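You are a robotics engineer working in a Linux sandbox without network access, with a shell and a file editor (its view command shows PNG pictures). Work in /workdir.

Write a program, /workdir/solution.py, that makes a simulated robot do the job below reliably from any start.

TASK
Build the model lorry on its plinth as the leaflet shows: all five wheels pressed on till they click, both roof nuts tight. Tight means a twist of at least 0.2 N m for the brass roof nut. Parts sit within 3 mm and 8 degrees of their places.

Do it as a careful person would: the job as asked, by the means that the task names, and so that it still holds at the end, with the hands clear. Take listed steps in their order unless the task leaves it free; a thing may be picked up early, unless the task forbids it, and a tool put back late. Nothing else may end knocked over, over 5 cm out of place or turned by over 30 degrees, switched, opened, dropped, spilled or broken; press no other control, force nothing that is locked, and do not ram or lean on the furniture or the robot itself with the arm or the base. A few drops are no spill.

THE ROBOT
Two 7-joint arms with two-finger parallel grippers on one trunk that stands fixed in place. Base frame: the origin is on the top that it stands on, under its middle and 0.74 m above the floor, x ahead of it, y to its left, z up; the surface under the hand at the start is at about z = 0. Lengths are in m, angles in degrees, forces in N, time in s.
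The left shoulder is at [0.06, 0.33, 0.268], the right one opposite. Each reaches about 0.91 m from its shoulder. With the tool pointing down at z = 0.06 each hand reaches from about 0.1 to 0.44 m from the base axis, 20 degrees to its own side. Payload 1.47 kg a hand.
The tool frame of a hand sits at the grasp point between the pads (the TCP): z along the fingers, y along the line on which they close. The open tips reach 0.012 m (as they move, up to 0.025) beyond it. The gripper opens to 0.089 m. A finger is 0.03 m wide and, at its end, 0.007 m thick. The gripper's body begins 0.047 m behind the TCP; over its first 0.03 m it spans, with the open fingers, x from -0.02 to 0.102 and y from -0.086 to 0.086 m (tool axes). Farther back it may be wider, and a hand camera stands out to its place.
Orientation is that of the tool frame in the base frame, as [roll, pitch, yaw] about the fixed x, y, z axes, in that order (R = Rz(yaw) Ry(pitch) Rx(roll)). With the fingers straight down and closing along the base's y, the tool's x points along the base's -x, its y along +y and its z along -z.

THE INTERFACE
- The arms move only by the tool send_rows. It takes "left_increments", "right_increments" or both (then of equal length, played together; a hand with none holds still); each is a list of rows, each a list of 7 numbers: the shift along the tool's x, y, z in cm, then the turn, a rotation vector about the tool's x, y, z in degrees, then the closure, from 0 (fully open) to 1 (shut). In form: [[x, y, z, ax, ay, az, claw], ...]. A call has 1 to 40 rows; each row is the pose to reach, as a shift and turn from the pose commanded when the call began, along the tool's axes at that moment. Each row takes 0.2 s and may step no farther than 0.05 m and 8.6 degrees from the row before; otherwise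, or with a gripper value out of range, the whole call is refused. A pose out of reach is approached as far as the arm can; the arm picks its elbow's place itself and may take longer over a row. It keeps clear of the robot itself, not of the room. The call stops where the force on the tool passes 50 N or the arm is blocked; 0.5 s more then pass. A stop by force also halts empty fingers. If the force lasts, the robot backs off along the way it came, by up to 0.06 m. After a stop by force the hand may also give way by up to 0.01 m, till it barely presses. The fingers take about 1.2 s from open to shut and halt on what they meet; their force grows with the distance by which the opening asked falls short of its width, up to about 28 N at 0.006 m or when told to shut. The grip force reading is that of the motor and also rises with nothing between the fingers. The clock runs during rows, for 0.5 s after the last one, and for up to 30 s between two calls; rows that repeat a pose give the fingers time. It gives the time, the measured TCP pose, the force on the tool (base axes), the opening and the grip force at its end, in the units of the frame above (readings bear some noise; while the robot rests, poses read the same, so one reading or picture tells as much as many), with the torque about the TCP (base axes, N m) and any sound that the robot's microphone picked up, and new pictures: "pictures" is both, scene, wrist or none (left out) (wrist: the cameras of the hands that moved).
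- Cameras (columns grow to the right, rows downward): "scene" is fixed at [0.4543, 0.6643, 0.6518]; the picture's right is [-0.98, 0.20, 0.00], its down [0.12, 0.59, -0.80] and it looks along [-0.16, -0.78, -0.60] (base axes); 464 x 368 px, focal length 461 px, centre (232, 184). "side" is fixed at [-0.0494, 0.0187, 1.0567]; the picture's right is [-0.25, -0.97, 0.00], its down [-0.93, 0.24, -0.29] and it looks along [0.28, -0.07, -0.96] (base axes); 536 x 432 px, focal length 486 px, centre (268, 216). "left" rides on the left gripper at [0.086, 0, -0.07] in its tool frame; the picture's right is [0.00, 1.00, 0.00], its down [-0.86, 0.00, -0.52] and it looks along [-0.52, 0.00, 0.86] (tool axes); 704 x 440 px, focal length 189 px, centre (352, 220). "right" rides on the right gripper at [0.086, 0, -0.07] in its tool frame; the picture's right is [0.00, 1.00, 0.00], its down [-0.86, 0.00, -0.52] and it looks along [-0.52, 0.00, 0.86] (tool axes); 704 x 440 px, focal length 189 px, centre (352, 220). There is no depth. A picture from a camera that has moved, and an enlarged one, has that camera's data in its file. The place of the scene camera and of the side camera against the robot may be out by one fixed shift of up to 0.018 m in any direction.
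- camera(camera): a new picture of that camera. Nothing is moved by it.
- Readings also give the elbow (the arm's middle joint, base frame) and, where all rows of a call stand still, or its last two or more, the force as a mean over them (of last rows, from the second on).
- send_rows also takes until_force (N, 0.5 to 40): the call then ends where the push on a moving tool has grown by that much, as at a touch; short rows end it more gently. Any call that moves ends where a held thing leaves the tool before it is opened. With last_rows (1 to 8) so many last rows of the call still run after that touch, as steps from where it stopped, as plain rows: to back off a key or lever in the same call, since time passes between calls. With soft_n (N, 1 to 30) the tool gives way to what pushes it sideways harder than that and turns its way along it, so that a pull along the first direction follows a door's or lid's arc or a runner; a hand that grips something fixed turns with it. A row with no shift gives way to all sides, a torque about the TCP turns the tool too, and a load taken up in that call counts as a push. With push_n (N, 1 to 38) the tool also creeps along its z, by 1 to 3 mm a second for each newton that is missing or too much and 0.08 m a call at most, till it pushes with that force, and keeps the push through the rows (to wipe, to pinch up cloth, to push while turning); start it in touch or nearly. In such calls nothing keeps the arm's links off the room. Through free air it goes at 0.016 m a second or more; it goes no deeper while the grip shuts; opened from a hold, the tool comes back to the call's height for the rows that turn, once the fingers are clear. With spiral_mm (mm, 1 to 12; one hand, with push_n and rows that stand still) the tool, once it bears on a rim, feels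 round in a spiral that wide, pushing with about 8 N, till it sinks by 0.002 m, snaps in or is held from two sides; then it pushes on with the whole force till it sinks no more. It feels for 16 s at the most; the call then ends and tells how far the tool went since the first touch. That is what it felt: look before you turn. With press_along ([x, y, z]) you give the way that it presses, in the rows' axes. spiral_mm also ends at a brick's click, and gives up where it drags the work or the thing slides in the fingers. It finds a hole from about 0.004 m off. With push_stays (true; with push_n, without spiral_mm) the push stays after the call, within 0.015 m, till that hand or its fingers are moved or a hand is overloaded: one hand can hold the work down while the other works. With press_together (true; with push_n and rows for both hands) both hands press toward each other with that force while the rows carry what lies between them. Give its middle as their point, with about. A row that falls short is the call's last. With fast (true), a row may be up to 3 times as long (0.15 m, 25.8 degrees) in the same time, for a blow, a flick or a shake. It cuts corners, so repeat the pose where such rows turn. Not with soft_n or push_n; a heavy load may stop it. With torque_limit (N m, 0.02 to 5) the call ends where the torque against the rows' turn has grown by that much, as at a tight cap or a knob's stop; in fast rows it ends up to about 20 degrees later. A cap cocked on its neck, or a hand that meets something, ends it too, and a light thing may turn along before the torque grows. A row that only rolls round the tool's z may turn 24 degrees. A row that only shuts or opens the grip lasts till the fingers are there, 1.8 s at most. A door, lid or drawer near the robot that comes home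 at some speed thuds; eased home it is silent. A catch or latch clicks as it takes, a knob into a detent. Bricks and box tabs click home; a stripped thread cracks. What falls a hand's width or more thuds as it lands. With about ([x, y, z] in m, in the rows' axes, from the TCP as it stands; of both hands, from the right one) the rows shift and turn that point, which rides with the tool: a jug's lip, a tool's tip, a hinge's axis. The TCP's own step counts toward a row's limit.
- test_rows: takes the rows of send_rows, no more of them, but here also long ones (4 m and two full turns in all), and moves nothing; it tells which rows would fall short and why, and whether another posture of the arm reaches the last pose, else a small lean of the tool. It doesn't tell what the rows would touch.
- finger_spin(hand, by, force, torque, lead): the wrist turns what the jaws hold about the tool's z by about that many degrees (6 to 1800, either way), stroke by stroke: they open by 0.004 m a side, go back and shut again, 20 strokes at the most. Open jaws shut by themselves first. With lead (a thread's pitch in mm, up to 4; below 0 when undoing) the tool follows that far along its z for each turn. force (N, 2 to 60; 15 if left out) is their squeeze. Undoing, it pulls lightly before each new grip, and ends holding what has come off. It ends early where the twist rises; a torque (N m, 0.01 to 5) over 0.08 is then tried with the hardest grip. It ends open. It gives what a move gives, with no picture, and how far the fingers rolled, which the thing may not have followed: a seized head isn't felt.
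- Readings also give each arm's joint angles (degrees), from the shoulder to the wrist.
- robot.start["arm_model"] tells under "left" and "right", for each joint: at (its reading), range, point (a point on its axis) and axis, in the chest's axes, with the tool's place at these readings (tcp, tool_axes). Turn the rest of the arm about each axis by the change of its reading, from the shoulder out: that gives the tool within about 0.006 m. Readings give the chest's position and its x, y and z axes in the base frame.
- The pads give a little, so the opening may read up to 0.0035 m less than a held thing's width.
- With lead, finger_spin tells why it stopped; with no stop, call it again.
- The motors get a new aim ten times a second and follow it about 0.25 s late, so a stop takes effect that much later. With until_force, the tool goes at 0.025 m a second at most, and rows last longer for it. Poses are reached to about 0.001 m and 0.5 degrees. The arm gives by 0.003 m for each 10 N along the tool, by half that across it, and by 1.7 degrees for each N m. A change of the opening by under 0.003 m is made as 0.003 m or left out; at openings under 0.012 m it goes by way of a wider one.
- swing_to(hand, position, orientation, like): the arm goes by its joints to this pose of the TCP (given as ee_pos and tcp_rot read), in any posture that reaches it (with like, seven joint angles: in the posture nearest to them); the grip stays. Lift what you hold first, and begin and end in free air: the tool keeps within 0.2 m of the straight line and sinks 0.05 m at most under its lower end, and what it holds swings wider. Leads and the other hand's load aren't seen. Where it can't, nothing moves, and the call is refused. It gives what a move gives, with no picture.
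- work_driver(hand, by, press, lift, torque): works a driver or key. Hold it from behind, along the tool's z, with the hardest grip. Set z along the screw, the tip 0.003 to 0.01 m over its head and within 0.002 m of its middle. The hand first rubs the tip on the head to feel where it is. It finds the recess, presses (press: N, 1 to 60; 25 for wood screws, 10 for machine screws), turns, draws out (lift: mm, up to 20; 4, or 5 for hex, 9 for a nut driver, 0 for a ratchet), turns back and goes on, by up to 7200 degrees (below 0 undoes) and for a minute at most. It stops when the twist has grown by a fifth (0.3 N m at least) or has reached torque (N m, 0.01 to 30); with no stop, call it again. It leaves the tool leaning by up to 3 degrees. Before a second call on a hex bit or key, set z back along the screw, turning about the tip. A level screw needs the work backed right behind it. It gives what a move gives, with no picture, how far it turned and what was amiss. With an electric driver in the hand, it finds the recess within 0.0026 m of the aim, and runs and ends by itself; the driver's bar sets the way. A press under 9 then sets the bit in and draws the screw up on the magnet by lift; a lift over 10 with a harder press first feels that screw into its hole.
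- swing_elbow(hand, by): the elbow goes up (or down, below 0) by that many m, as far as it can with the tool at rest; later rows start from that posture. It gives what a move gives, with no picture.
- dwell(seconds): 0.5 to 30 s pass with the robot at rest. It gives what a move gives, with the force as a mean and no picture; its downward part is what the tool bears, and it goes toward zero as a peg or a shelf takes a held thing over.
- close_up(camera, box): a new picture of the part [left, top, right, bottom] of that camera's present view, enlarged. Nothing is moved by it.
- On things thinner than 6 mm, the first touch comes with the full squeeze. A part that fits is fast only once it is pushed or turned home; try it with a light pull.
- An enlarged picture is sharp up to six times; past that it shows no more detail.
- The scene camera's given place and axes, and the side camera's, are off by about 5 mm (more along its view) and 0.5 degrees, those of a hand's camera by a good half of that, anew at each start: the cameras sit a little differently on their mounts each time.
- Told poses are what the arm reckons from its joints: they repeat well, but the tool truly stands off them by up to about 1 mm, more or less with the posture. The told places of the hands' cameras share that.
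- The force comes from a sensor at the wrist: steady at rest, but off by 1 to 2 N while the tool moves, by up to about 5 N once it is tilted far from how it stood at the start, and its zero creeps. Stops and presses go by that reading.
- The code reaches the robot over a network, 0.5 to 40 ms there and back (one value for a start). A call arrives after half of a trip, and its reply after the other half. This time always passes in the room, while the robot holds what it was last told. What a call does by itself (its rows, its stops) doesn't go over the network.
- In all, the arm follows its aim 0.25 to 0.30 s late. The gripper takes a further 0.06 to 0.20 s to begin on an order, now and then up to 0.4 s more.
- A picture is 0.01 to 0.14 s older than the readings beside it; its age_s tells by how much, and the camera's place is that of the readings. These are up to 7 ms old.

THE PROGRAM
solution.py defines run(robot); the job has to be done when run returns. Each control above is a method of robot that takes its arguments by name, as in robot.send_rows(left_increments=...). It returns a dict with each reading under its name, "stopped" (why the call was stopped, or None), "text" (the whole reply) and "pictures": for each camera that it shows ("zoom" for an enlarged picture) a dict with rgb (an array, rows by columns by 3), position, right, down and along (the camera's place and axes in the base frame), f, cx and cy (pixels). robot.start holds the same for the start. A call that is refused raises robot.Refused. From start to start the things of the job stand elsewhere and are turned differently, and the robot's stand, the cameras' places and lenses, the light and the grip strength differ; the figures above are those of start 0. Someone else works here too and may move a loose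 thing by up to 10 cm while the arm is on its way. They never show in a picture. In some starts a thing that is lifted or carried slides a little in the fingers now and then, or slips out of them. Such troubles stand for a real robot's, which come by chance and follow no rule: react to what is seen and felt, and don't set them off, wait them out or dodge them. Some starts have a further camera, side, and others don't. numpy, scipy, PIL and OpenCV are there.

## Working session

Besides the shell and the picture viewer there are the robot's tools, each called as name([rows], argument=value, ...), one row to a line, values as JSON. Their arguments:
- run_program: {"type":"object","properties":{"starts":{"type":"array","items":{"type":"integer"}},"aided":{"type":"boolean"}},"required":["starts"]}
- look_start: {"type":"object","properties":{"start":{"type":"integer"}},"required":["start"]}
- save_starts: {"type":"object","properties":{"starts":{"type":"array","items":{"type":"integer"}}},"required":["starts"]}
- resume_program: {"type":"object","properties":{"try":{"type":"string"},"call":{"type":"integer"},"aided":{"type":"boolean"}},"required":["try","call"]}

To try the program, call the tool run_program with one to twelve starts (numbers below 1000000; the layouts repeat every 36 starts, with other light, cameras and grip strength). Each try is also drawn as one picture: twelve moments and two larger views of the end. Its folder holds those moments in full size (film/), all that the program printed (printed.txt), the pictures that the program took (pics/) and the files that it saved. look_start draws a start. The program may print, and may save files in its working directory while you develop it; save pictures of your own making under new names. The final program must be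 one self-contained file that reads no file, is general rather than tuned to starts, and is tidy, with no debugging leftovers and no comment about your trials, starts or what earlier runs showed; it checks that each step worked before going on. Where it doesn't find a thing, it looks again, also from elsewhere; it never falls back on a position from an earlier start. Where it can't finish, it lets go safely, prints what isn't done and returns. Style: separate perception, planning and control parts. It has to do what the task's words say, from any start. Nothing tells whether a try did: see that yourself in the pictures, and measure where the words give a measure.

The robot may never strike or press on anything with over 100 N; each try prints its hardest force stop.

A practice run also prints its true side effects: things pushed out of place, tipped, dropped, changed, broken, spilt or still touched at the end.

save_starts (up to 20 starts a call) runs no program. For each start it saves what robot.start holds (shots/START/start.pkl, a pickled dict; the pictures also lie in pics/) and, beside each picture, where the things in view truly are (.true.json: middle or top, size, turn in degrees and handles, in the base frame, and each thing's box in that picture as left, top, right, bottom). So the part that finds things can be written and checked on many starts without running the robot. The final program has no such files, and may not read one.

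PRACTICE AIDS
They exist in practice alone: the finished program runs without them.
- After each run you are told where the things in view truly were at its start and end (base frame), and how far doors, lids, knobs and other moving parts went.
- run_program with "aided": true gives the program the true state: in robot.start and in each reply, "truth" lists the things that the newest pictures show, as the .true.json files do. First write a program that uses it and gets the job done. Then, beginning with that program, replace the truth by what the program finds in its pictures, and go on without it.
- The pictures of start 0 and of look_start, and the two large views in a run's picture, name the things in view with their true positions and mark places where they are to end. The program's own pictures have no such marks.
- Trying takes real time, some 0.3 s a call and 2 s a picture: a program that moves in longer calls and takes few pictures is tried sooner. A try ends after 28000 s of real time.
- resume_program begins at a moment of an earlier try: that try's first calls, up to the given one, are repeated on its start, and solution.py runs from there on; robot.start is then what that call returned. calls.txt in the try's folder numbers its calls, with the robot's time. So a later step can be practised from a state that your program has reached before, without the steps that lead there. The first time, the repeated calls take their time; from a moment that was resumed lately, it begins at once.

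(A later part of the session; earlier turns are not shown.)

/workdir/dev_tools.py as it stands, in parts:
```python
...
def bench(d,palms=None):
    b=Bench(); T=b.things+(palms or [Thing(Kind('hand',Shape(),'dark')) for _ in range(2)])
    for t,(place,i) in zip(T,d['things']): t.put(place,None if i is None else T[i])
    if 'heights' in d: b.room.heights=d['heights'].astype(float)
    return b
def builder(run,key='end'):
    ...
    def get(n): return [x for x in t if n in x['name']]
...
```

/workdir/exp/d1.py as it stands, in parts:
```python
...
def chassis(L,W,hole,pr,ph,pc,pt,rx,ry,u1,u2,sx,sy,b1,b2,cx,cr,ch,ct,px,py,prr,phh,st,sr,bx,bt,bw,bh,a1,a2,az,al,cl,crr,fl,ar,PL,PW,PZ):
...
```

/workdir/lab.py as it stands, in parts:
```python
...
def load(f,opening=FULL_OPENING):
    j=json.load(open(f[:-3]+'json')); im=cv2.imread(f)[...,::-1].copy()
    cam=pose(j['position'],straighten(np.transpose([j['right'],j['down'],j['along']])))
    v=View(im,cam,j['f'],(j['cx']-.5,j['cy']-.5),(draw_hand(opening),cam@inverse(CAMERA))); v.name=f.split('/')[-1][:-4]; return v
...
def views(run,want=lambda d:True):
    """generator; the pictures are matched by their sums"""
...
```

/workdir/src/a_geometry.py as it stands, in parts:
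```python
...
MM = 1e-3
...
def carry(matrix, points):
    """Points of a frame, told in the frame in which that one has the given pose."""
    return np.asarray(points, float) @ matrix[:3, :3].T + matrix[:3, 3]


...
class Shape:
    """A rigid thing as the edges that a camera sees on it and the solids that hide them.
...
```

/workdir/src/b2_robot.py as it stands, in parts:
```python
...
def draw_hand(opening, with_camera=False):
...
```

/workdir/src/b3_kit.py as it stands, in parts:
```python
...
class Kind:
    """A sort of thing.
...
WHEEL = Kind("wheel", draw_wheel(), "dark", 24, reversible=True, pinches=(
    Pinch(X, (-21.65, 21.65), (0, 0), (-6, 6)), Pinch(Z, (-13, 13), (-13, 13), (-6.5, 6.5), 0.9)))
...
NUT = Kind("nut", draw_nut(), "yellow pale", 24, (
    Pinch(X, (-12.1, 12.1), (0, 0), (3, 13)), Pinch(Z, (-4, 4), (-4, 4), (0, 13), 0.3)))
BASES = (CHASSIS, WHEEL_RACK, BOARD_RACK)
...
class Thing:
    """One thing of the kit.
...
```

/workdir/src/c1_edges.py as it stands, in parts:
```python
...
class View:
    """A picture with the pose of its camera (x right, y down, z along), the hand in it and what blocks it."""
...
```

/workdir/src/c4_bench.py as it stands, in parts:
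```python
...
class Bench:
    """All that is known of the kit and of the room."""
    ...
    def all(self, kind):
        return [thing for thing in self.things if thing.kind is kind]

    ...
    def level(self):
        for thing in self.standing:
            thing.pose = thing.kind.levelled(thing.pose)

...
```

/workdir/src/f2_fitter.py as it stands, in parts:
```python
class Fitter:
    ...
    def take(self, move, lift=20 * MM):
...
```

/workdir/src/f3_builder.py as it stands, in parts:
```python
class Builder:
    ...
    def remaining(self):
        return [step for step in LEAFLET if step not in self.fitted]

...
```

```bash
cd /workdir && ls runs/034_start22 runs/034_start22/* | head -30; tail -25 runs/034_start22/log.txt | cut -c1-170; echo; tail -32 runs/034_start11/log.txt | cut -c1-170
```

```text
runs/034_start22/calls.txt
runs/034_start22/film.png
runs/034_start22/first.pkl
runs/034_start22/log.txt
runs/034_start22/printed.txt
runs/034_start22/solution.py
runs/034_start22/states.pkl
runs/034_start22/views.pkl

runs/034_start22:
calls.txt
film
film.png
first.pkl
log.txt
pics
printed.txt
solution.py
states.pkl
views.pkl

runs/034_start22/film:
00_0s.png
01_20s.png
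02_47s.png
03_67s.png
04_85s.png
05_102s.png
06_139s.png
07_168s.png
199     grip 43.6 (43.3) 26.8
200   put right lean 0 [ 71 -15   0 136   0  59  -4] cost 0.03 ret 0.00 sweep 0
205     measure wheel s 0.70 m 0.000 c 0.39 [ 0.  -0.2  0.4  0.1 -0.  -0.1] err [ 0.5 -1.  -0.4]
205     measure chassis s 0.73 m 0.000 c 0.77 [ 0.9  0.1 -0.2  0.3 -0.1  0.1] err [ 0.4 -0.  -1. ]
208     measure wheel s 0.64 m 0.000 c 0.41 [-0.  -0.  -0.  -0.1  0.   0. ] err [-0.  -0.3 -0.1]
208     measure chassis s 0.57 m 0.002 c 0.65 [-0.2  0.1  0.2 -0.2 -0.1  0. ] err [ 0.1  0.1 -0.7]
211     measure wheel s 0.64 m 0.000 c 0.40 [-0.  -0.  -0.  -0.   0.   0.1] err [-0.3 -0.6 -1. ]
211     measure chassis s 0.55 m 0.005 c 0.71 [-0.2 -0.7 -0.4  0.   0.1  0.2] err [ 0.  -0.6 -1.1]
211     out 10.2 aside 0.2 turn 0.1 F [-0.2  0.3 -1.3] 
215     measure chassis s 0.56 m 0.000 c 0.80 [-0.   0.  -0.  -0.1 -0.1 -0.1] err [-0.  -0.5 -1.1]
215     measure wheel s 0.62 m 0.000 c 0.40 [-0.  -0.2 -0.5 -9.5  2.5 -0.5] err [ 0.7  0.2 -0. ]
215   released out 5.7 aside 0.7 turn 9.9
215   put right lean 21 [ 71  -3   0 121  -1  82 -93] cost 0.03 ret 0.00 sweep 0
222     measure chassis s 0.78 m 0.000 c 0.77 [-0.2 -0.  -0.4 -0.   0.1  0.1] err [-0.2 -0.6 -1.1]
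225    ! send_rows None snap
226   squeezed 54.5 1 [-0.3 -3.4  5.3]
229     measure chassis s 0.77 m 0.000 c 0.82 [-0.   0.2  0.3  0.1  0.  -0. ] err [-0.2  0.6 -0.8]
229     measure wheel s 0.70 m 0.000 c 0.48 [-0.1  0.1  0.4 -0.1  0.  -0.1] err [-0.4 -0.2  0.5]
229   released out 0.0 aside 0.4 turn 0.1
229 STEP 3 wheel clock 317.7 real 584
229 SETBACK no wheel can be brought to its place
229 SETBACK no wheel can be brought to its place
229 SETBACK no wheel can be brought to its place
229 SETBACK no wheel can be brought to its place
232 END real 621 fitted 3

572     measure wheel s 0.13 m 0.000 c 0.02 [-0.3  0.2  0.2 -0.9 -7.7 -4.7] 
576     measure wheel s 0.39 m 0.000 c 0.02 [ 2.4 -0.6 -0.7  1.   9.2 -1.1] 
580     measure wheel s 0.42 m 0.000 c 0.02 [-0.7 -0.1  0.  -1.1 -9.3  0.3] 
583     measure wheel s 0.17 m 0.000 c 0.02 [ 1.3 -0.3 -2.  -0.4 -3.2  0.9] 
588     measure wheel s 0.18 m 0.000 c 0.03 [ 1.8 -1.  -3.   0.5  4.6  5.1] 
597     measure wheel s 0.22 m 0.000 c 0.02 [-1.6 -0.1  1.1  2.2 20.8  4.5] 
602     measure wheel s 0.18 m 0.000 c 0.02 [-1.1  1.5  1.5  2.  17.5 -1.2] 
607     measure wheel s 0.16 m 0.000 c 0.02 [ 1.4  1.   0.1  1.5 13.1 -0. ] 
612     measure wheel s 0.00 m 0.000 c 0.50 [0. 0. 0. 0. 0. 0.] 
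616     measure wheel s 0.14 m 0.000 c 0.02 [ 0.6  0.1 -0.3  0.8  6.8 -0.2] 
619 SETBACK no wheel can be brought to its place
624     measure wheel s 0.17 m 0.000 c 0.02 [ -0.1   0.2  -1.1  -1.2 -10.7   2.5] 
629     measure wheel s 0.14 m 0.000 c 0.02 [ 0.1 -1.6 -0.3 -1.  -8.7 -0.6] 
636     measure wheel s 0.53 m 0.000 c 0.02 [-0.6 -1.  -0.4 -0.3 -2.9 -0.1] 
647     measure wheel s 0.19 m 0.000 c 0.02 [-1.6  0.3  3.1  0.6  5.2 -4.4] 
650     measure wheel s 0.17 m 0.000 c 0.02 [-0.3  0.4  0.8  1.3 11.3 -0.1] 
657     measure wheel s 0.13 m 0.000 c 0.02 [ 1.5  0.3 -0.5  0.7  6.3 -9.9] 
661     measure wheel s 0.16 m 0.000 c 0.02 [ -0.4  -1.1  -1.5   0.7   5.6 -16.7] 
670     measure wheel s 0.19 m 0.000 c 0.03 [ 0.2  0.3  0.2  0.4  3.  -3.8] 
677     measure wheel s 0.11 m 0.000 c 0.02 [ 0.1 -0.2 -0.3 -0.3 -2.3 -4.7] 
681     measure wheel s 0.15 m 0.000 c 0.02 [-0.8 -1.7 -0.1  0.4  3.4 -2.4] 
685     measure wheel s 0.18 m 0.000 c 0.03 [ 2.2  0.5 -0.1  1.5 13.3 -0.5] 
690     measure wheel s 0.47 m 0.000 c 0.02 [-0.6 -0.2 -0.3 -0.3 -3.  -0.3] 
696     measure wheel s 0.12 m 0.098 c 0.02 [-0.1  0.7 -0.6 -0.2 -1.8  3.3] 
699     measure wheel s 0.00 m 0.000 c 0.50 [0. 0. 0. 0. 0. 0.] 
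710     measure wheel s 0.19 m 0.000 c 0.02 [-0.2  2.4 -1.1  1.3 11.3 -1.9] 
716     measure wheel s 0.16 m 0.000 c 0.02 [ 0.4 -0.1 -0.6  1.6 14.2 -1.4] 
721     measure wheel s 0.13 m 0.000 c 0.02 [ 1.3 -1.8 -1.1 -0.3 -2.9  0.9] 
730     measure wheel s 0.17 m 0.000 c 0.02 [-0.7 -0.8 -0.3 -0.1 -1.  -0.8] 
734     measure wheel s 0.19 m 0.000 c 0.05 [ 1.3 -0.  -1.1  0.2  2.2 -2.9] 
734 SETBACK no wheel can be brought to its place
735 END real 1772 fitted 3
```

```bash
cd /workdir && grep -n -B8 -A14 "forearm on" runs/034_start22/log.txt | cut -d- -f2- | cut -c1-190; grep -B3 -A10 "left the tool" runs/034_start22/log.txt | cut -c1-150; echo; awk '/STEP 3 /{p=1} p' runs/034_start11/log.txt | head -22 | cut -c1-200; grep -B8 "cannot get down" runs/034_start11/log.txt | cut -c1-290
```

```text
124     measure wheel s 0.72 m 0.000 c 0.52 [-0.1  0.1  0.4 -0.1  0.  -0.2] err [-0.4 -0.2  0.4]
124   released out 0.1 aside 0.5 turn 0.2
124 STEP 1 wheel clock 171.8 real 341
124   plan wheel [281. 310.  26.] to chassis w 43.3 tip [ 0. -8.  8.] total 0.58 right lean 0 [70 48  0 49  0 83 79] cost 0.09 ret 0.00 sweep 0
131     measure wheel rack s 0.59 m 0.000 c 0.91 [-0.5  0.  -0.1 -0.2  0.1  0. ] 
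131     measure wheel s 0.58 m 0.000 c 0.33 [ 0.1 -0.   0.  -0.  -0.3 -0. ] err [ 0.  -0.6 -0.7]
134     grip 43.6 (43.3) 26.5
135   put right lean 0 [ 41 -27   0 146   0  61 147] cost 0.21 ret 0.00 sweep 0
46:137    ! swing_to stopped (right hand): the arm was blocked (forearm on something outside); the commanded pose is now the measur None
47:137 SETBACK the right arm was stopped: stopped (right hand): the arm was blocked (forearm on something outside); the commanded pose is now the measured one
137   put right lean 0 [ 41 -27   0 146   0  61 147] cost 0.99 ret 0.00 sweep 0
140     measure wheel s 0.69 m 0.000 c 0.34 [ 0.   0.2 -0.1  0.1 -0.   0.2] err [-0.2 -0.4  0. ]
140     measure chassis s 0.76 m 0.000 c 0.76 [ 0.2 -0.3 -0.1 -0.3  0.1 -0.1] err [ 0.  -0.6 -0.9]
143     measure wheel s 0.60 m 0.000 c 0.40 [ 0.   0.1 -0.1 -0.2  0.1 -0.1] err [ 0.7 -0.  -0.5]
143     measure chassis s 0.62 m 0.000 c 0.58 [ 0.2  0.5  0.1  0.6 -0.1  0. ] err [ 0.2 -0.3 -0.8]
146     measure wheel s 0.64 m 0.000 c 0.40 [ 0.   0.1 -0.1 -0.   0.   0. ] err [-0.2  0.1 -0.3]
146     measure chassis s 0.60 m 0.000 c 0.67 [-0.1  0.2 -0.2 -0.5  0.1  0.1] err [ 0.1  0.  -1. ]
146     out 8.4 aside 0.2 turn 0.6 F [ 0.  -0.3 -0.1] 
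150     measure chassis s 0.53 m 0.000 c 0.75 [ 0.2 -0.7  0.4  0.7  0.1 -0.1] err [ 0.3 -0.8 -0.6]
150     measure wheel s 0.69 m 0.000 c 0.38 [ 0.2 -0.1 -0.4 -0.7  0.2  0. ] err [ 0.3 -0.1 -1. ]
150   released out 3.7 aside 0.4 turn 0.5
150   put left lean 21 [  65   18    0   96  -13   83 -126] cost 0.17 ret 0.00 sweep 0
60:151    ! send_rows stopped in row 5 (right hand): the arm was blocked (forearm on something outside); the commanded pose is now t None
160     measure chassis s 0.64 m 0.000 c 0.66 [-0.9  0.7  0.   0.1 -0.1  0.1] err [-0.6 -0.1 -0.7]
163    ! send_rows None snap
164   squeezed 54.8 1 [-0.6  0.6  1.9]
167     measure chassis s 0.75 m 0.000 c 0.68 [ 0.1  0.  -0.  -0.1 -0.   0.1] err [-0.5 -0.  -0.7]
167     measure wheel s 0.70 m 0.000 c 0.58 [-0.3 -0.   0.8  0.2 -0.1  0.2] err [-0.6  0.2  0.9]
167   released out 0.1 aside 0.8 turn 0.3
167 STEP 2 wheel clock 231.0 real 438
167   plan wheel [224. 242.  26.] to chassis w 43.3 tip [ 0. -8.  8.] total 0.82 right lean 0 [73 25  0 86  0 68 82] cost 0.40 ret 0.00 sweep 0
177     measure wheel rack s 0.60 m 0.000 c 0.98 [ 0.4  0.2  0.1  0.  -0.1 -0. ] 
177     measure wheel s 0.62 m 0.000 c 0.32 [-0.1 -0.  -0.2 -0.  -0.1  0.2] err [ 0.2  0.3 -0.7]
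180     grip 43.6 (43.3) 25.9
181   put right lean 0 [ 71 -15   0 136   0  59  -4] cost 0.03 ret 0.00 sweep 0
183    ! swing_to stopped (right hand): the held thing left the tool; the commanded pose is now the measured one thud
183 SETBACK the wheel slipped from the right hand
177     measure wheel s 0.62 m 0.000 c 0.32 [-0.1 -0.  -0.2 -0.  -0.1  0.2] err [ 0.2  0.3 -0.7]
180     grip 43.6 (43.3) 25.9
181   put right lean 0 [ 71 -15   0 136   0  59  -4] cost 0.03 ret 0.00 sweep 0
183    ! swing_to stopped (right hand): the held thing left the tool; the commanded pose is now the measured one thud
183 SETBACK the wheel slipped from the right hand
188   identify 0.74 wheel [204.  73.   7.] [0. 0. 1.] |
188   plan wheel [236. 317.  26.] to chassis w 43.3 tip [ 0. -8.  8.] total 1.06 right lean 0 [74 45  0 54  0 80 83] cost 0.69 ret 0.00 sweep 0
196     measure wheel rack s 0.59 m 0.000 c 0.97 [-0.   0.2 -0.1  0.1 -0.3  0.4] 
196     measure wheel s 0.61 m 0.000 c 0.34 [-0.   0.  -0.   0.   0.1 -0.2] err [ 0.5  0.5 -0.7]
199     grip 43.6 (43.3) 26.8
200   put right lean 0 [ 71 -15   0 136   0  59  -4] cost 0.03 ret 0.00 sweep 0
205     measure wheel s 0.70 m 0.000 c 0.39 [ 0.  -0.2  0.4  0.1 -0.  -0.1] err [ 0.5 -1.  -0.4]
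205     measure chassis s 0.73 m 0.000 c 0.77 [ 0.9  0.1 -0.2  0.3 -0.1  0.1] err [ 0.4 -0.  -1. ]
208     measure wheel s 0.64 m 0.000 c 0.41 [-0.  -0.  -0.  -0.1  0.   0. ] err [-0.  -0.3 -0.1]

249 STEP 3 wheel clock 313.0 real 603
249   plan wheel [114. 194.  26.] to chassis w 13.0 tip [ 11. -10.   0.] total 2.65 right lean 15 [ 82   0   0 124   8  42 153] cost 1.15 ret 0.00 sweep 0
252    ? right hand would fall short: row 2, 3, 4, 5, 6 (row 2: the arm would meet the other arm; short by 0.016 m and 0.0 degrees; another posture of the arm reaches the last pose)
252 SETBACK the right hand cannot get down there
252   plan wheel rack [145. 163.   6.] to TABLE [145. 125.   0.] w 80.0 tip [0. 0. 3.] total 1.24 left lean 0 [  17  -31   31  145 -163  -64  139] cost 0.88 ret 0.00 sweep 0
262     measure wheel rack s 0.64 m 0.000 c 0.95 [ 0.7 -1.2 -0.9  0.3  0.1 -0.1] 
265     grip 80.0 (80.0) 27.5
272     measure wheel rack s 0.41 m 0.000 c 0.95 [ 0.1 -0.2 -0.7  0.2 -0.3  0.1] 
272   released out -0.7 aside 0.2 turn 0.4
272   plan wheel [164.  84.  26.] to chassis w 43.3 tip [ 0. -8. -8.] total 0.49 right lean 0 [ 77  -7   0 128   0  59  83] cost 0.02 ret 0.00 sweep 0
283     measure wheel rack s 0.39 m 0.000 c 0.99 [-0.6 -0.9 -1.1  0.5  0.6 -0. ] err [-1.2 -0.4 -1.1]
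283     measure wheel s 0.21 m 0.000 c 0.02 [ 0.8 -1.1 -2.9  0.1  1.1 -0.1] 
283 SETBACK the wheel is not where it was
291     measure wheel s 0.57 m 0.000 c 0.02 [ 2.7 -3.6  0.4  1.1 10.   0.2] 
295     measure wheel s 0.51 m 0.000 c 0.02 [ 1.3 -1.9  0.5  0.1  0.5  0.2] 
301     measure wheel s 0.60 m 0.000 c 0.02 [ -2.4  -0.9   0.5  -1.3 -11.5   0.2] 
311     measure wheel s 0.22 m 0.000 c 0.02 [ 1.1  1.  -1.1  0.9  7.3  2.5] 
315     measure wheel s 0.22 m 0.000 c 0.03 [ 1.3  1.5  0.  -0.1 -0.7 -2.1] 
320     measure wheel s 0.39 m 0.000 c 0.02 [-0.6  0.5  0.7 -0.5 -4.6 -0.6] 
323     measure wheel s 0.38 m 0.000 c 0.02 [ 2.3 -1.3 -2.1  0.8  7.2  1.1] 
327     measure wheel s 0.14 m 0.000 c 0.02 [ -0.4  -0.8  -0.7   0.2   3.2 -13.2] 
332     measure wheel s 0.13 m 0.000 c 0.02 [ -0.6   0.2   0.4  -0.1   0.7 -14.1] 
245    ! send_rows None snap
246   squeezed 54.5 1 [ 1.1 -1.4  3.2]
249     measure chassis s 0.72 m 0.000 c 0.71 [ 0.   0.4  0.7  0.2 -0.2  0. ] err [ 0.1  0.6 -1. ]
249     measure wheel s 0.65 m 0.000 c 0.36 [-0.1  0.1  0.3  0.  -0.2 -0. ] err [-0.2  0.4  0.1]
249   released out 0.1 aside 0.3 turn 0.2
249 STEP 3 wheel clock 313.0 real 603
249   plan wheel [114. 194.  26.] to chassis w 13.0 tip [ 11. -10.   0.] total 2.65 right lean 15 [ 82   0   0 124   8  42 153] cost 1.15 ret 0.00 sweep 0
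252    ? right hand would fall short: row 2, 3, 4, 5, 6 (row 2: the arm would meet the other arm; short by 0.016 m and 0.0 degrees; another posture of the arm reaches the last pose)
252 SETBACK the right hand cannot get down there
```

View /workdir/runs/034_start22/film.png

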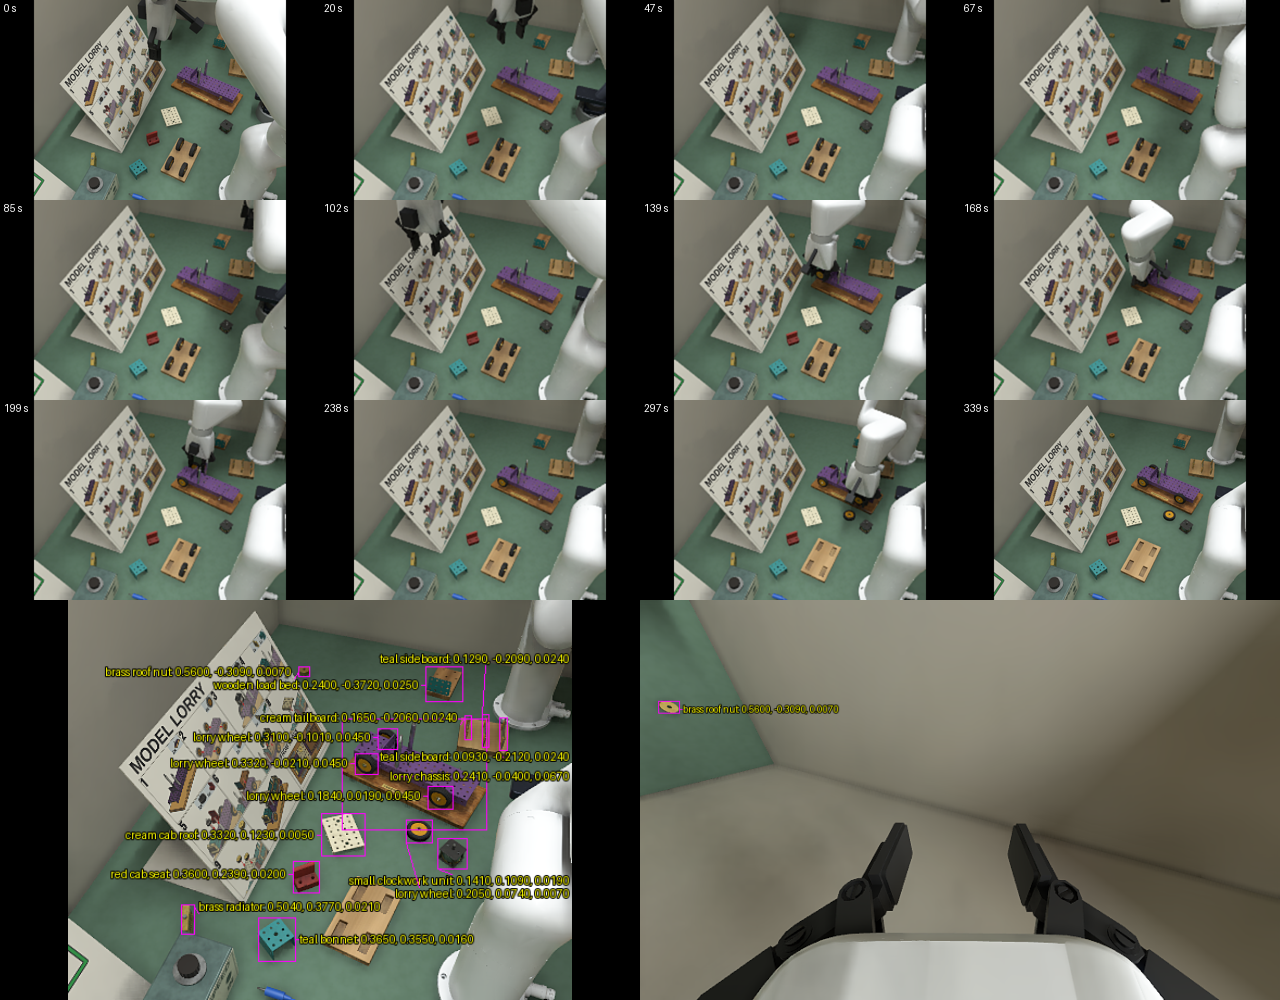

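```bash
cd /workdir && cat src/d1_kinematics.py src/c3_room.py src/b2_robot.py; cat exp/why.py
```

```text
# ======================================================================================
# Planning
# ======================================================================================

TRAVEL_LEVEL = 0.21
LOOKOUT_LEVEL = 0.34
FLIGHT_FLOOR = 0.17
HOVER = 0.055


class Chain:
    """An arm's chain of joints, for whole arrays of postures at once."""

    # Ways to hold the arm, by how the wrist is turned: each a typical posture and the joint that stays as it is there.
    # The elbow out to a side gets round obstacles and the wrist's stop; the wrist turned over gets nearer to the foot.
    STYLES = {0: tuple(((0, -10 - abs(swing) / 4, swing, 115, 0, 75, 0), 2) for swing in (0, 40, -40)),
              1: (((0, -10, 0, 135, 163, -50, 0), 4),), -1: (((0, -10, 0, 135, -163, -50, 0), 4),)}
    TUCKED = {0: (0, -28, 0, 122, 0, 86), 1: (62, -24, -44, 122, 163, -77), -1: (-62, -24, 44, 122, -163, -77)}
    PARKED = np.array([0, -30, 0, 80, 0, 60, 0]) * DEG
    STRETCHED_ELBOW = 30 * DEG

    def __init__(self, start, side):
        model = start["arm_model"][side]
        chest = np.array(start["chest position"])
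        self.zero = np.array(model["at"]) * DEG
        self.limits = np.array(model["range"]).T * DEG
        self.limits[0, 3] = self.STRETCHED_ELBOW
        self.points = np.array(model["point"]) + chest
        self.axes = unit(np.array(model["axis"]))
        self.tool = pose(np.array(model["tcp"]) + chest, straighten(np.transpose(model["tool_axes"])))
        self.foot = self.points[0] * [1, 1, 0]
        self.column = np.array([(*self.foot[:2], level, radius) for level, radius in (
            (0, 0.066), (0.04, 0.06), (0.08, 0.06), (0.12, 0.062), (0.17, 0.085), (0.22, 0.103), (0.28, 0.11))])

    def forward(self, postures):
        """The tool's poses, and the points and axes of the joints."""
        rotations, shifts = np.tile(np.eye(3), (len(postures), 1, 1)), np.zeros((len(postures), 3))
        points, axes = [], []
        for point, axis, angles in zip(self.points, self.axes, (postures - self.zero).T[..., None, None]):
            points.append(rotations @ point + shifts)
            axes.append(rotations @ axis)
            cross = np.cross(np.eye(3), axis)
            rotations = rotations @ (np.eye(3) + np.sin(angles) * cross + (1 - np.cos(angles)) * (cross @ cross))
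            shifts = points[-1] - rotations @ point
        frames = np.tile(np.eye(4), (len(postures), 1, 1))
        frames[:, :3, :3], frames[:, :3, 3] = rotations, shifts
        return frames @ self.tool, np.stack(points, 1), np.stack(axes, 1)

    def solve(self, tools, style):
        """Postures in one style for tool poses, and how far each keeps from the joints' limits."""
        tools = np.asarray(tools)
        postures = np.tile(np.multiply(style[0], DEG), (len(tools), 1))
        seeds = self.forward(postures)[0]
        have, want = (where[:, :2, 3] - self.foot[:2] for where in (seeds, tools))
        postures[:, 0] = wrap(np.arctan2(want[:, 1], want[:, 0]) - np.arctan2(have[:, 1], have[:, 0]))
        seeds, _, axes = self.forward(postures)
        roll = Rotation.from_matrix(tools[:, :3, :3] @ seeds[:, :3, :3].transpose(0, 2, 1)).as_rotvec()
        postures[:, 6] = (roll * axes[:, 6]).sum(1)
        free = np.arange(7) != style[1]
        for _ in range(25):
            reached, points, axes = self.forward(postures)
            turns = Rotation.from_matrix(tools[:, :3, :3] @ reached[:, :3, :3].transpose(0, 2, 1)).as_rotvec()
            misses = np.c_[tools[:, :3, 3] - reached[:, :3, 3], turns]
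            if np.abs(misses).max() < 1e-5:
                break
            slopes = np.concatenate([np.cross(axes, reached[:, None, :3, 3] - points), axes], 2)[:, free]
            steps = np.linalg.solve(slopes @ slopes.transpose(0, 2, 1) + 1e-5 * np.eye(6), slopes @ misses[..., None])
            postures[:, free] += steps[..., 0] / np.maximum(1, np.abs(steps).max(1) / 0.35)
        postures[:, 6] = wrap(postures[:, 6])
        room = np.minimum(postures - self.limits[0], self.limits[1] - postures).min(1)
        return postures, np.where(np.abs(misses).max(1) < 1e-4, room, -np.inf)

    @staticmethod
    def wrist(posture):
        """Which way the wrist is turned over, if at all. That cannot change while the hand carries something."""
        return int(np.sign(posture[4])) if abs(posture[4]) > np.pi / 2 else 0

    def tucked(self, posture):
        """The hand drawn in and up on its present bearing, with its roll kept."""
        x, y, _ = self.forward(posture[None])[0][0, :3, 3] - self.foot
        return np.r_[np.multiply(self.TUCKED[self.wrist(posture)], DEG), posture[6]] + np.arctan2(y, x) * np.eye(7)[0]

    def parked(self, posture, loaded):
        """Up and out of the way; with a load the hand stays the way up that it is."""
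        return np.r_[self.tucked(posture)[:6] if loaded else self.PARKED[:6], np.clip(posture[6], -2.5, 2.5)]

    def balls(self, postures):
        """Balls that cover the moving arm: their centres for each posture, their radii, and how many lie inboard."""
        tools, points, axes = self.forward(postures)
        upper = [points[:, 0] + share * (points[:, 2] - points[:, 0]) for share in (0.35, 0.7)] + [points[:, 3]]
        backward = axes[:, 4] * np.sign(self.axes[4] @ (self.points[3] - self.points[4]))
        fore = [points[:, 4] + back * backward for back in (0.28, 0.21, 0.14, 0.07, 0)]
        hand = HAND_BALLS[:, :3] @ tools[:, :3, :3].transpose(0, 2, 1) + tools[:, None, :3, 3]
        radii = np.r_[0.07, 0.06, 0.08, 0.055, 0.05, 0.045, 0.045, 0.05, HAND_BALLS[:, 3]]
        return np.concatenate([np.stack(upper + fore, 1), hand], 1), radii, 6


class Room:
    """What stands round the kit, as a map of heights that every glimpse of bare table cuts down."""

    CELL = 0.0125
    CORNER = np.array([-0.45, -1.25, 0.0])
    CELLS = (120, 184, 72)
    TALLEST = 0.28

    def __init__(self):
        self.spots = self.CORNER + np.moveaxis(np.indices(self.CELLS[:2] + (1,)), 0, -1)[:, :, 0] * self.CELL
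        self.heights = np.full(self.CELLS[:2], self.TALLEST)
        self.field = None

    def carve(self, view, free):
        """Lower the map under every ray that ends on one of the free pixels."""
        for level in np.arange(0, self.TALLEST, self.CELL):
            points = self.spots + level * Z
            seen = cv2.remap(free.astype(np.uint8), view.project(points).astype(np.float32), None, cv2.INTER_NEAREST)
            seen = (seen > 0) & (unit(points - view.camera[:3, 3])[..., 2] < -0.4)
            self.heights[seen] = np.minimum(self.heights[seen], level)

    def clear(self, points, margin):
        """Take off the map a thing that is known better, given points all over it."""
        outline = cv2.convexHull(np.rint((points - self.CORNER)[:, 1::-1] / self.CELL).astype(np.int32))
        footprint = cv2.fillConvexPoly(np.zeros(self.CELLS[:2], np.uint8), outline, 1)
        self.heights[ndimage.distance_transform_edt(footprint == 0) * self.CELL <= margin] = 0

    def top(self):
        """The table top's cells, and those behind it where the robot stands; beyond them are the walls."""
        labels, _ = ndimage.label(self.heights == 0)
        sizes = np.bincount(labels.ravel())
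        cells = np.argwhere((labels > 0) & (sizes[labels] > 60))
        cells = np.vstack([cells, cells * [0, 1]])[:, ::-1].astype(np.int32)
        return cv2.fillConvexPoly(np.zeros(self.CELLS[:2], np.uint8), cv2.convexHull(cells), 1) > 0

    def settle(self):
        """Work out how far each place is from the room. Where the robot stands there is nothing but the robot."""
        robot = np.linalg.norm(self.spots[:, :, None] - FEET, axis=-1).min(-1) < 0.1
        heights = np.where(robot | (self.spots[..., 0] < 0.03), 0, ndimage.grey_opening(self.heights, 2))
        heights = np.where(self.top(), heights, np.inf)
        solid = np.arange(self.CELLS[2]) * self.CELL < heights[..., None] - 1e-6
        self.field = (ndimage.distance_transform_edt(~solid) - 0.5) * self.CELL

    def open_spots(self, radius):
        """Spots before the robot with the table top seen for so far round them, and room for a hand above."""
        inside = ndimage.distance_transform_edt((self.heights == 0) & self.top()) * self.CELL
        roomy = (inside > radius) & (self.clearance(self.spots + 0.1 * Z) > 0.11) & (self.spots[..., 0] > 0.1 + radius)
        return self.spots[roomy]

    def crest(self, point, within):
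        """The nearest spot, if any is so near to a point, that is mapped as tall only because it was not seen."""
        spots = self.spots[(self.heights == self.TALLEST) & (self.clearance(self.spots + 0.1 * Z) < 0) & self.top()]
        distances = np.linalg.norm((spots - point)[:, :2], axis=1)
        return spots[distances.argmin()] if distances.min(initial=np.inf) < within else None

    def clearance(self, points):
        if self.field is None:
            return np.full(points.shape[:-1], 1.0)
        cells = np.moveaxis((points - self.CORNER) / self.CELL, -1, 0)
        return ndimage.map_coordinates(self.field, cells, order=1, mode="nearest")


# ======================================================================================
# The robot's build
# ======================================================================================

FULL_OPENING = 88.7 * MM
PAD = 15 * MM
PAD_LENGTH = 38 * MM
FEET = np.array([(0, 0, 0), (0.06, 0.33, 0), (0.06, -0.33, 0)])
CAMERA = pose((0.086, 0, -0.07), turn(Y, -31.15 * DEG) @ turn(Z, 90 * DEG))

# Balls (x, y, z, radius) that cover the hand, in its own frame, and the pole between the arms.
HAND_BALLS = MM * np.array([
    (0, 0, 0, 30), (0, -38, -25, 22), (0, 38, -25, 22), (0, -58, -65, 22), (0, 58, -65, 22), (4, -22, -80, 38),
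    (4, 22, -80, 38), (-35, 0, -100, 28), (0, 0, -125, 50), (0, 0, -180, 45), (0, 0, -240, 48), (88, 0, -80, 27)])
POLE_BALLS = MM * np.array([(0, 0, 0, 55), (0, 0, 55, 35), (-55, 0, 100, 45), (5, 0, 100, 45)]
                           + [(-0.235 * rise, 0, 100 + rise, 35) for rise in range(50, 900, 50)])


def tip_reach(opening):
    """How far the fingertips stand beyond the TCP: they swing on links."""
    return np.sqrt(0.055**2 - (opening / 2 - 0.0089) ** 2) - 0.030


@lru_cache(maxsize=None)
def draw_hand(opening, with_camera=False):
    half, tip = opening / 2 / MM, tip_reach(opening) / MM
    shape = Shape()
    for side in (-1, 1):
        shape.solid((-15, 15), (side * half, side * (half + 7)), (tip - 38, tip))
        shape.solid((-8, 8), (side * half, side * (half + 14)), (tip - 40, tip - 8))
        shape.solid((-13.5, 13.5), (side * half, side * (half + 19)), (tip - 52, tip - 38))
        shape.solid((-9, 9), (0, side * (54 + 0.72 * half)), (-90, tip - 62))
        shape.solid((-9, 9), (side * half, side * (half + 40)), (tip - 66, tip - 46))
    shape.solid((-22, 30), (-52, 52), (-150, -47))
    shape.solid((-55, 38), (-38, 38), (-200, -78))
    if with_camera:
        shape.solid((68, 108), (-17, 17), (-100, -62))
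    return shape


def draw_finger_edges(opening):
    """The edges of the fingers that the hand's own camera sees sharply."""
    half, tip = opening / 2 / MM, tip_reach(opening) / MM
    shape = Shape(0.5)
    for side in (-1, 1):
        shape.line((-10, side * half, tip - 1), (10, side * half, tip - 1))
        shape.line((-14.5, side * half, tip - 5), (-14.5, side * half, tip - 28))
        shape.line((16.15, side * (half + 6.83), tip - 2.5), (16.15, side * (half + 6.83), tip - 11))
        shape.line((16.15, side * (half + 3), tip - 2.45), (16.15, side * (half + 6), tip - 2.45))
        shape.line((7.95, side * (half + 13.92), tip - 12), (7.95, side * (half + 13.92), tip - 22))
    return shape
"""why.py run kind index step : why a part cannot be brought"""
from lab import *
import dev_tools as D
from exp.feas import short
def get(a): return D.from_truth(int(a)) if a.isdigit() else D.builder(a,34 if a=='018_start0' else 'end')
def why(b,part,step,n=8):
    A,B=Berth(b.reach,part),Berth(b.reach,part,step)
    print('part at',part.middle,'from feet',np.linalg.norm((part.middle-FEET)[:,:2],axis=1),'place',b.bench.where(step)[:3,3])
    for name,bs in (('start',(A,)),('goal',(B,)),('both',(A,B))):
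        print(name)
        for c,g in itertools.islice(shortlist(*bs),n):
            row=[]
            for be in bs:
                row.append('|')
                for _,arm,w in b.reach.modes():
                    s=be.stands(arm,w,[g]).get(g); row.append('%s:%.1f'%(short(s),s.cost) if s else '-')
            print('  %.2f flaw %.2f w %.0f'%(c,g.flaw,g.width/MM),g.tool[:3,2].round(2),(carry(g.tool,tip_reach(g.width)*Z)/MM).round(),*row)
def parts_of(b,arm,postures):
    R=b.reach; other=R.other(arm).chain; c,r,inb=arm.chain.balls(postures)
    room=(b.bench.room.clearance(c)-r)
    own=(np.linalg.norm(c[:,inb:,None]-arm.chain.column[:,:3],axis=-1)-arm.chain.column[:,3]).min(-1)-r[inb:]
    body=np.vstack([POLE_BALLS,other.column]); oth=(np.linalg.norm(c[:,:,None]-body[:,:3],axis=-1)-body[:,3]).min(-1)-r
    return room.min(1),own.min(1),oth.min(1),room.argmin(1),own.argmin(1)+inb
def best_margins(b,A,gs):
    for g in gs:
        tools=[t for t,_ in A.tools(g)]
        print('grasp',g.tool[:3,2].round(2),g.tool[:3,0].round(2),len(tools))
        for _,arm,w in b.reach.modes():
            for si,style in enumerate(Chain.STYLES[w]):
                best=None
                for ret in Reach.RETREATS:
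                    P=np.array([[t,*b.reach._approach(t,ret)] for t in tools]); q,room=arm.chain.solve(P.reshape(-1,4,4),style); m=parts_of(b,arm,q)
                    sc=np.min([room*.06,*m[:3]],0).reshape(-1,4); i=sc.min(1).argmax(); j=4*i+sc[i].argmin()
                    if best is None or sc.min(1).max()>best[0]: best=(sc.min(1).max(),ret,j%4,room[j]/DEG,[x[j] for x in m],q[j])
                if best[0]>-.05: print('   ',arm.side,w,si,'ret',best[1],'at',best[2],'joint %.0f'%best[3],'room/own/other',(np.array(best[4][:3])/MM).round(),best[4][3:],(best[5]/DEG).round())
if __name__=='__main__':
    b=get(sys.argv[1]); b.bench.level(); k=int(sys.argv[2]); step=LEAFLET[k]; parts=b.bench.all(step.kind); part=parts[int(sys.argv[3]) if len(sys.argv)>3 else 0]
    for s in LEAFLET[:k]:
        p=[t for t in b.bench.all(s.kind) if t not in b.fitted.values() and t is not part][0]; p.put(s.pose(),b.bench.bearer(s)); b.fitted[s]=p
    why(b,part,step)
```

```bash
cd /workdir && awk '$1>=854 && $1<=905' runs/034_start5/log.txt | cut -c1-140 | head -40; python - <<'E'
import cv2,glob
f=sorted(glob.glob('/workdir/runs/034_start5/film/*.png')); print(f)
E
```

```text
854     grip 24.8 (24.2) 28.4
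855   put right lean 0 [ -15  -28    0  147    0   62 -141] cost 0.00 ret 0.00 sweep 300
857    ! swing_to stopped (right hand): the held thing left the tool; the commanded pose is now the measured one thud
857 SETBACK the nut slipped from the right hand
860   identify 0.71 nut [ 459. -591.   13.] [-0.  0. -1.] |
860   plan nut [ 355. -692.    6.] to chassis w 24.2 tip [0. 0. 5.] total 0.30 right lean 0 [-51   1   0 119   0  60 -81] cost 0.00 ret 0.00
866     measure nut s 0.50 m 0.000 c 0.93 [-0.6  0.8 -0.   0.  -0.1  0. ] err [ 0.   0.7 -0.5]
869     grip 24.4 (24.2) 28.7
870   put right lean 0 [ -15  -28    0  147    0   62 -141] cost 0.02 ret 0.00 sweep 300
872    ! swing_to stopped (right hand): the held thing left the tool; the commanded pose is now the measured one thud
872 SETBACK the nut slipped from the right hand
875   identify 0.71 nut [ 393. -798.    0.] [0. 0. 1.] |
875   plan nut [ 393. -798.    6.] to chassis w 24.2 tip [0. 0. 5.] total 0.64 right lean 0 [ -55   21    0   93    0   66 -160] cost 0.34 r
881     measure nut s 0.41 m 0.000 c 0.94 [ 0.1 -0.6 -0.  -0.1  0.2  0. ] err [ 0.3  0.1 -0.5]
884     grip 24.8 (24.2) 28.4
885   put right lean 0 [ -15  -28    0  147    0   62 -141] cost 0.01 ret 0.00 sweep 300
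890     measure nut s 0.56 m 0.000 c 0.92 [ 0.1 -0.1  0.5  0.3  0.2 -0. ] err [-0.5  0.7  0.1]
890     measure chassis s 0.60 m 0.001 c 0.76 [ 0.2  0.7 -0.   0.1  0.   0.1] err [-0.   0.3 -0.8]
893     measure nut s 0.55 m 0.000 c 0.93 [ 0.1 -0.1 -0.1 -0.  -0.1 -0. ] err [-0.7  0.1  0.4]
893     measure chassis s 0.56 m 0.000 c 0.80 [-0.3 -0.   0.  -0.1  0.1  0. ] err [-0.3  0.2 -0.7]
895     out 6.2 aside 0.5 turn 0.2 F [0.5 0.1 1.7] touch
896   pull 2.4000000000000004 159.29999999999998
897     out 5.1 aside 0.3 turn 0.2 F [ 1.1 -0.4  2.2] 
898   pull 0.30000000000000004 158.20000000000002
899   pull -2.5999999999999996 158.20000000000002
902     measure chassis s 0.56 m 0.002 c 0.44 [-0.2 -0.3  0.3 -0.3  0.1 -0.1] err [-0.5 -0.  -0.5]
902     measure nut s 0.56 m 0.000 c 0.97 [ 0.4  0.1 -0.5  1.2 -1.1  0. ] err [ 0.1  0.1 -0.7]
902   released out 4.6 aside 0.7 turn 1.4
902   put right lean 0 [ -15  -28    0  147    0   62 -135] cost 0.09 ret 0.00 sweep 300
['/workdir/runs/034_start5/film/00_0s.png', '/workdir/runs/034_start5/film/01_44s.png', '/workdir/runs/034_start5/film/02_103s.png', '/workdir/runs/034_start5/film/03_150s.png', '/workdir/runs/034_start5/film/04_216s.png', '/workdir/runs/034_start5/film/05_302s.png', '/workdir/runs/034_start5/film/06_417s.png', '/workdir/runs/034_start5/film/07_581s.png', '/workdir/runs/034_start5/film/08_796s.png', '/workdir/runs/034_start5/film/09_931s.png', '/workdir/runs/034_start5/film/10_1087s.png', '/workdir/runs/034_start5/film/11_1246s.png']
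```

```bash
cd /workdir && head -30 runs/034_start20/calls.txt | cut -c1-200; python - <<'E'
import re,numpy as np,collections
L=open('/workdir/runs/034_start20/calls.txt').read().splitlines()
print(len(L))
E
```

```text
1 2.7 s swing_to
2 7.9 s swing_to
3 9.5 s send_rows
4 9.5 s close_up
5 9.7 s camera
6 9.8 s close_up
7 10.2 s close_up
8 13.0 s close_up
9 13.5 s close_up
10 13.9 s close_up
11 14.9 s close_up
12 16.3 s close_up
13 22.0 s swing_to
14 22.0 s camera
15 22.2 s close_up
16 22.7 s close_up
17 22.9 s close_up
18 23.1 s close_up
19 26.0 s swing_to
20 26.0 s camera
21 26.2 s close_up
22 26.3 s close_up
23 26.5 s close_up
24 29.2 s swing_to
25 31.3 s swing_to
26 32.9 s send_rows
27 32.9 s close_up
28 33.0 s camera
29 33.2 s close_up
30 33.6 s close_up
735
```

```bash
cd /workdir && grep -B4 -A8 "left the tool" runs/034_start20/log.txt | cut -c1-170; export OMP_NUM_THREADS=1; cat > exp/t.py <<'E'
from lab import *
import dev_tools as D
from exp.why import *
b=D.builder('034_start22','end'); b.bench.level()
step=b.remaining[0]; part=[p for p in b.bench.all(WHEEL) if p not in b.fitted.values()][0]
why(b,part,step,5)
b=D.builder('034_start5','end'); b.bench.level()
step=b.remaining[0]; part=[p for p in b.bench.all(NUT) if p not in b.fitted.values()][0]
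print([r[2,:].round(3) for r in NUT.rests]); print([r[2,:].round(3) for r in WHEEL.rests])
why(b,part,step,3)
E
timeout 500 python -m exp.t
```

```text
271   plan bonnet [555. 187.  15.] to chassis w 40.0 tip [ 0.  0. 11.] total 1.22 left lean 0 [ 16   9   0 108   0  62 -60] cost 0.72 ret 0.00 sweep 0
279     measure bonnet s 0.83 m 0.000 c 0.76 [ 0.5  0.3 -0.4  0.3  0.1  0. ] err [ 0.4  0.6 -0.9]
282     grip 40.2 (40.0) 27.6
283   put left lean 0 [ 74  17   0  98   0  65 127] cost 0.51 ret 0.00 sweep 0
284    ! send_rows stopped in row 7 (left hand): the held thing left the tool; the commanded pose is now the measured one thud
284 SETBACK the bonnet slipped from the left hand
290   identify 0.66 bonnet [527. 130.  -0.] [0. 0. 1.] |
290   plan bonnet [527. 130.  16.] to chassis w 40.0 tip [ 0.  0. 11.] total 0.67 left lean 0 [ 23   8   0 110   0  62 132] cost 0.17 ret 0.00 sweep 0
296     measure bonnet s 0.68 m 0.000 c 0.69 [ 0.3  1.3 -0.4 -0.2 -0.1  0.1] err [ 0.2  0.6 -0.9]
299     grip 40.2 (40.0) 28.2
300   put left lean 0 [ 74  17   0  98   0  65 127] cost 0.45 ret 0.00 sweep 0
305     measure bonnet s 0.66 m 0.000 c 0.60 [-0.2 -0.1 -1.3  0.3 -0.1 -0.2] err [-0.1 -0.4 -1.8]
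305     measure chassis s 0.56 m 0.000 c 0.67 [ 0.   0.1 -0.7  0.   0.1 -0.1] err [ 0.1 -0.4 -1.5]
part at [0.2039 0.0732 0.0065] from feet [0.2166 0.2944 0.4281] place [ 0.1623 -0.0612  0.045 ]
start
  0.27 flaw 0.27 w 43 [ 0.  0. -1.] [ 0.  0. -3.] | r:0.0 l:0.1 - rf:0.3 - lf:0.3
  0.31 flaw 0.31 w 43 [ 0.  0. -1.] [ 0. -8. -3.] | r:0.0 l:0.1 - rf:0.3 - lf:0.3
  0.46 flaw 0.31 w 43 [ 0.   -0.26 -0.97] [ 0. -9.  0.] | r15:0.2 l15:0.2 r15f:0.4 r15f:0.4 l15f:0.5 l15f:0.4
  0.54 flaw 0.29 w 43 [ 0.   -0.26 -0.97] [ 0. -7. -1.] | r15:0.3 l15:0.3 r15f:0.5 r15f:0.6 l15f:0.6 l15f:0.5
  0.74 flaw 0.37 w 43 [ 0.   -0.5  -0.87] [  0. -10.   4.] | r30:0.4 l30:0.4 r30f:0.7 r30f:0.7 l30f:0.7 l30f:0.7
goal
  0.17 flaw 0.17 w 43 [ 0. -1.  0.] [  0. -11.   8.] | r:0.6 l:0.0 - rf:0.3 - lf:0.3
  0.17 flaw 0.17 w 43 [ 0. -1.  0.] [  0. -11.  -8.] | r:0.6 l:0.0 - rf:0.4 - lf:0.3
  0.35 flaw 0.20 w 43 [ 0.   -0.97  0.26] [ 0. -7.  9.] | r15:1.0 l15:0.2 - r15f:0.5 - l15f:0.4
  0.40 flaw 0.25 w 43 [ 0.   -0.97  0.26] [ 0. -7. -6.] | - l15:0.4 r15f:1.0 r15f:0.5 - l15f:1.3
  0.66 flaw 0.20 w 43 [ 0.   -0.97  0.26] [ 0. -7.  9.] | r15:0.7 l15:0.5 - r15f:0.8 - l15f:0.8
both
[array([ 0.,  0.,  1., -0.]), array([1.   , 0.   , 0.   , 0.012]), array([-0.   ,  0.   , -1.   ,  0.013])]
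[array([0.   , 0.   , 1.   , 0.007]), array([1.   , 0.   , 0.   , 0.022])]
part at [ 0.4588 -0.5909  0.0065] from feet [0.7481 1.0036 0.4766] place [ 0.3202 -0.4164  0.124 ]
start
  0.34 flaw 0.34 w 24 [0. 0. 1.] [ 0.  0. 10.] | r:0.0 - rf:0.3 rf^:0.6 - -
  0.35 flaw 0.35 w 24 [0. 0. 1.] [ 0.  8. 10.] | r:0.0 - rf:0.3 rf^:0.5 - -
  0.54 flaw 0.39 w 24 [0.   0.26 0.97] [0. 9. 7.] | r15:0.2 - r15f:0.4 r15f:0.5 - -
goal
  0.28 flaw 0.28 w 24 [ 0.  0. -1.] [0. 0. 5.] | r:0.0 - rf:0.3 rf:0.3 - -
  0.35 flaw 0.35 w 24 [ 0.  0. -1.] [0. 0. 6.] | r:0.0 - rf:0.3 rf:0.3 - -
both
```

```bash
cd /workdir && export OMP_NUM_THREADS=1
cat > exp/sights.py <<'E'
"""cache of all in-hand views: /tmp/sights.pkl"""
from lab import *
import dev_tools as D
def collect(runs):
    out=[]
    for run in runs:
        log=open(f'runs/{run}/log.txt').read().splitlines(); grips=[int(l.split()[0]) for l in log if ' grip ' in l and l[0].isdigit()]
        errs={}
        for l in log:
            if m:=re.match(r'(\d+) +measure (.*?) s (\S+) .*?\[(.*?)\] err \[(.*?)\]',l): errs[int(m[1]),m[2]]=(np.array(m[4].split(),float),np.array(m[5].split(),float))
        first={}
        for v in views(run,lambda d:any(i is not None and i>=19 for m,i in d['state']['things'])):
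            palms=[Thing(Kind('hand',Shape(),'dark')) for _ in range(2)]; b=D.bench(v.d['state'],palms); call=v.d['call']
            part=next(p.load[0] for p in palms if p.load); g=max(x for x in grips if x<call)
            nominal=first.setdefault(g,part.mounting)
            if (call,part.kind.name) not in errs or part.kind in BASES: continue
            d,e=errs[call,part.kind.name]
            true=carry(part.pose,part.kind.shape.middle)+(d[:3]-e)*MM
            ch=errs.get((call,'chassis')); chtrue=ch and b.chassis.middle+(ch[0][:3]-ch[1])*MM
            out.append(dict(run=run,call=call,grip=g,d=v.d,name=v.name,nominal=nominal,true=true,chassis=chtrue))
    return out
def each(want=lambda s:True):
    for s in pickle.load(open('/tmp/sights.pkl','rb')):
        if not want(s): continue
        d=s['d']; palms=[Thing(Kind('hand',Shape(),'dark')) for _ in range(2)]; b=D.bench(d['state'],palms)
        v=View(cv2.imread(f"/workdir/runs/{s['run']}/pics/{s['name']}.png")[...,::-1].copy(),d['tool']@d['mount'],d['f'],d['centre'],(draw_hand(d['opening']),d['tool']))
        part=next(p.load[0] for p in palms if p.load); part.mounting=s['nominal']
        yield s,v,b,part
if __name__=='__main__':
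    S=collect(sys.argv[1:]); pickle.dump(S,open('/tmp/sights.pkl','wb')); print(len(S))
E
python - <<'E'
from lab import *
print(len(Bench().things))
E
time timeout 550 python -m exp.sights 034_start5 034_start6 034_start13 034_start20 034_start22 034_start11
```

```text
19
332
real	0m17.915s
user	0m16.400s
sys	0m0.793s
```

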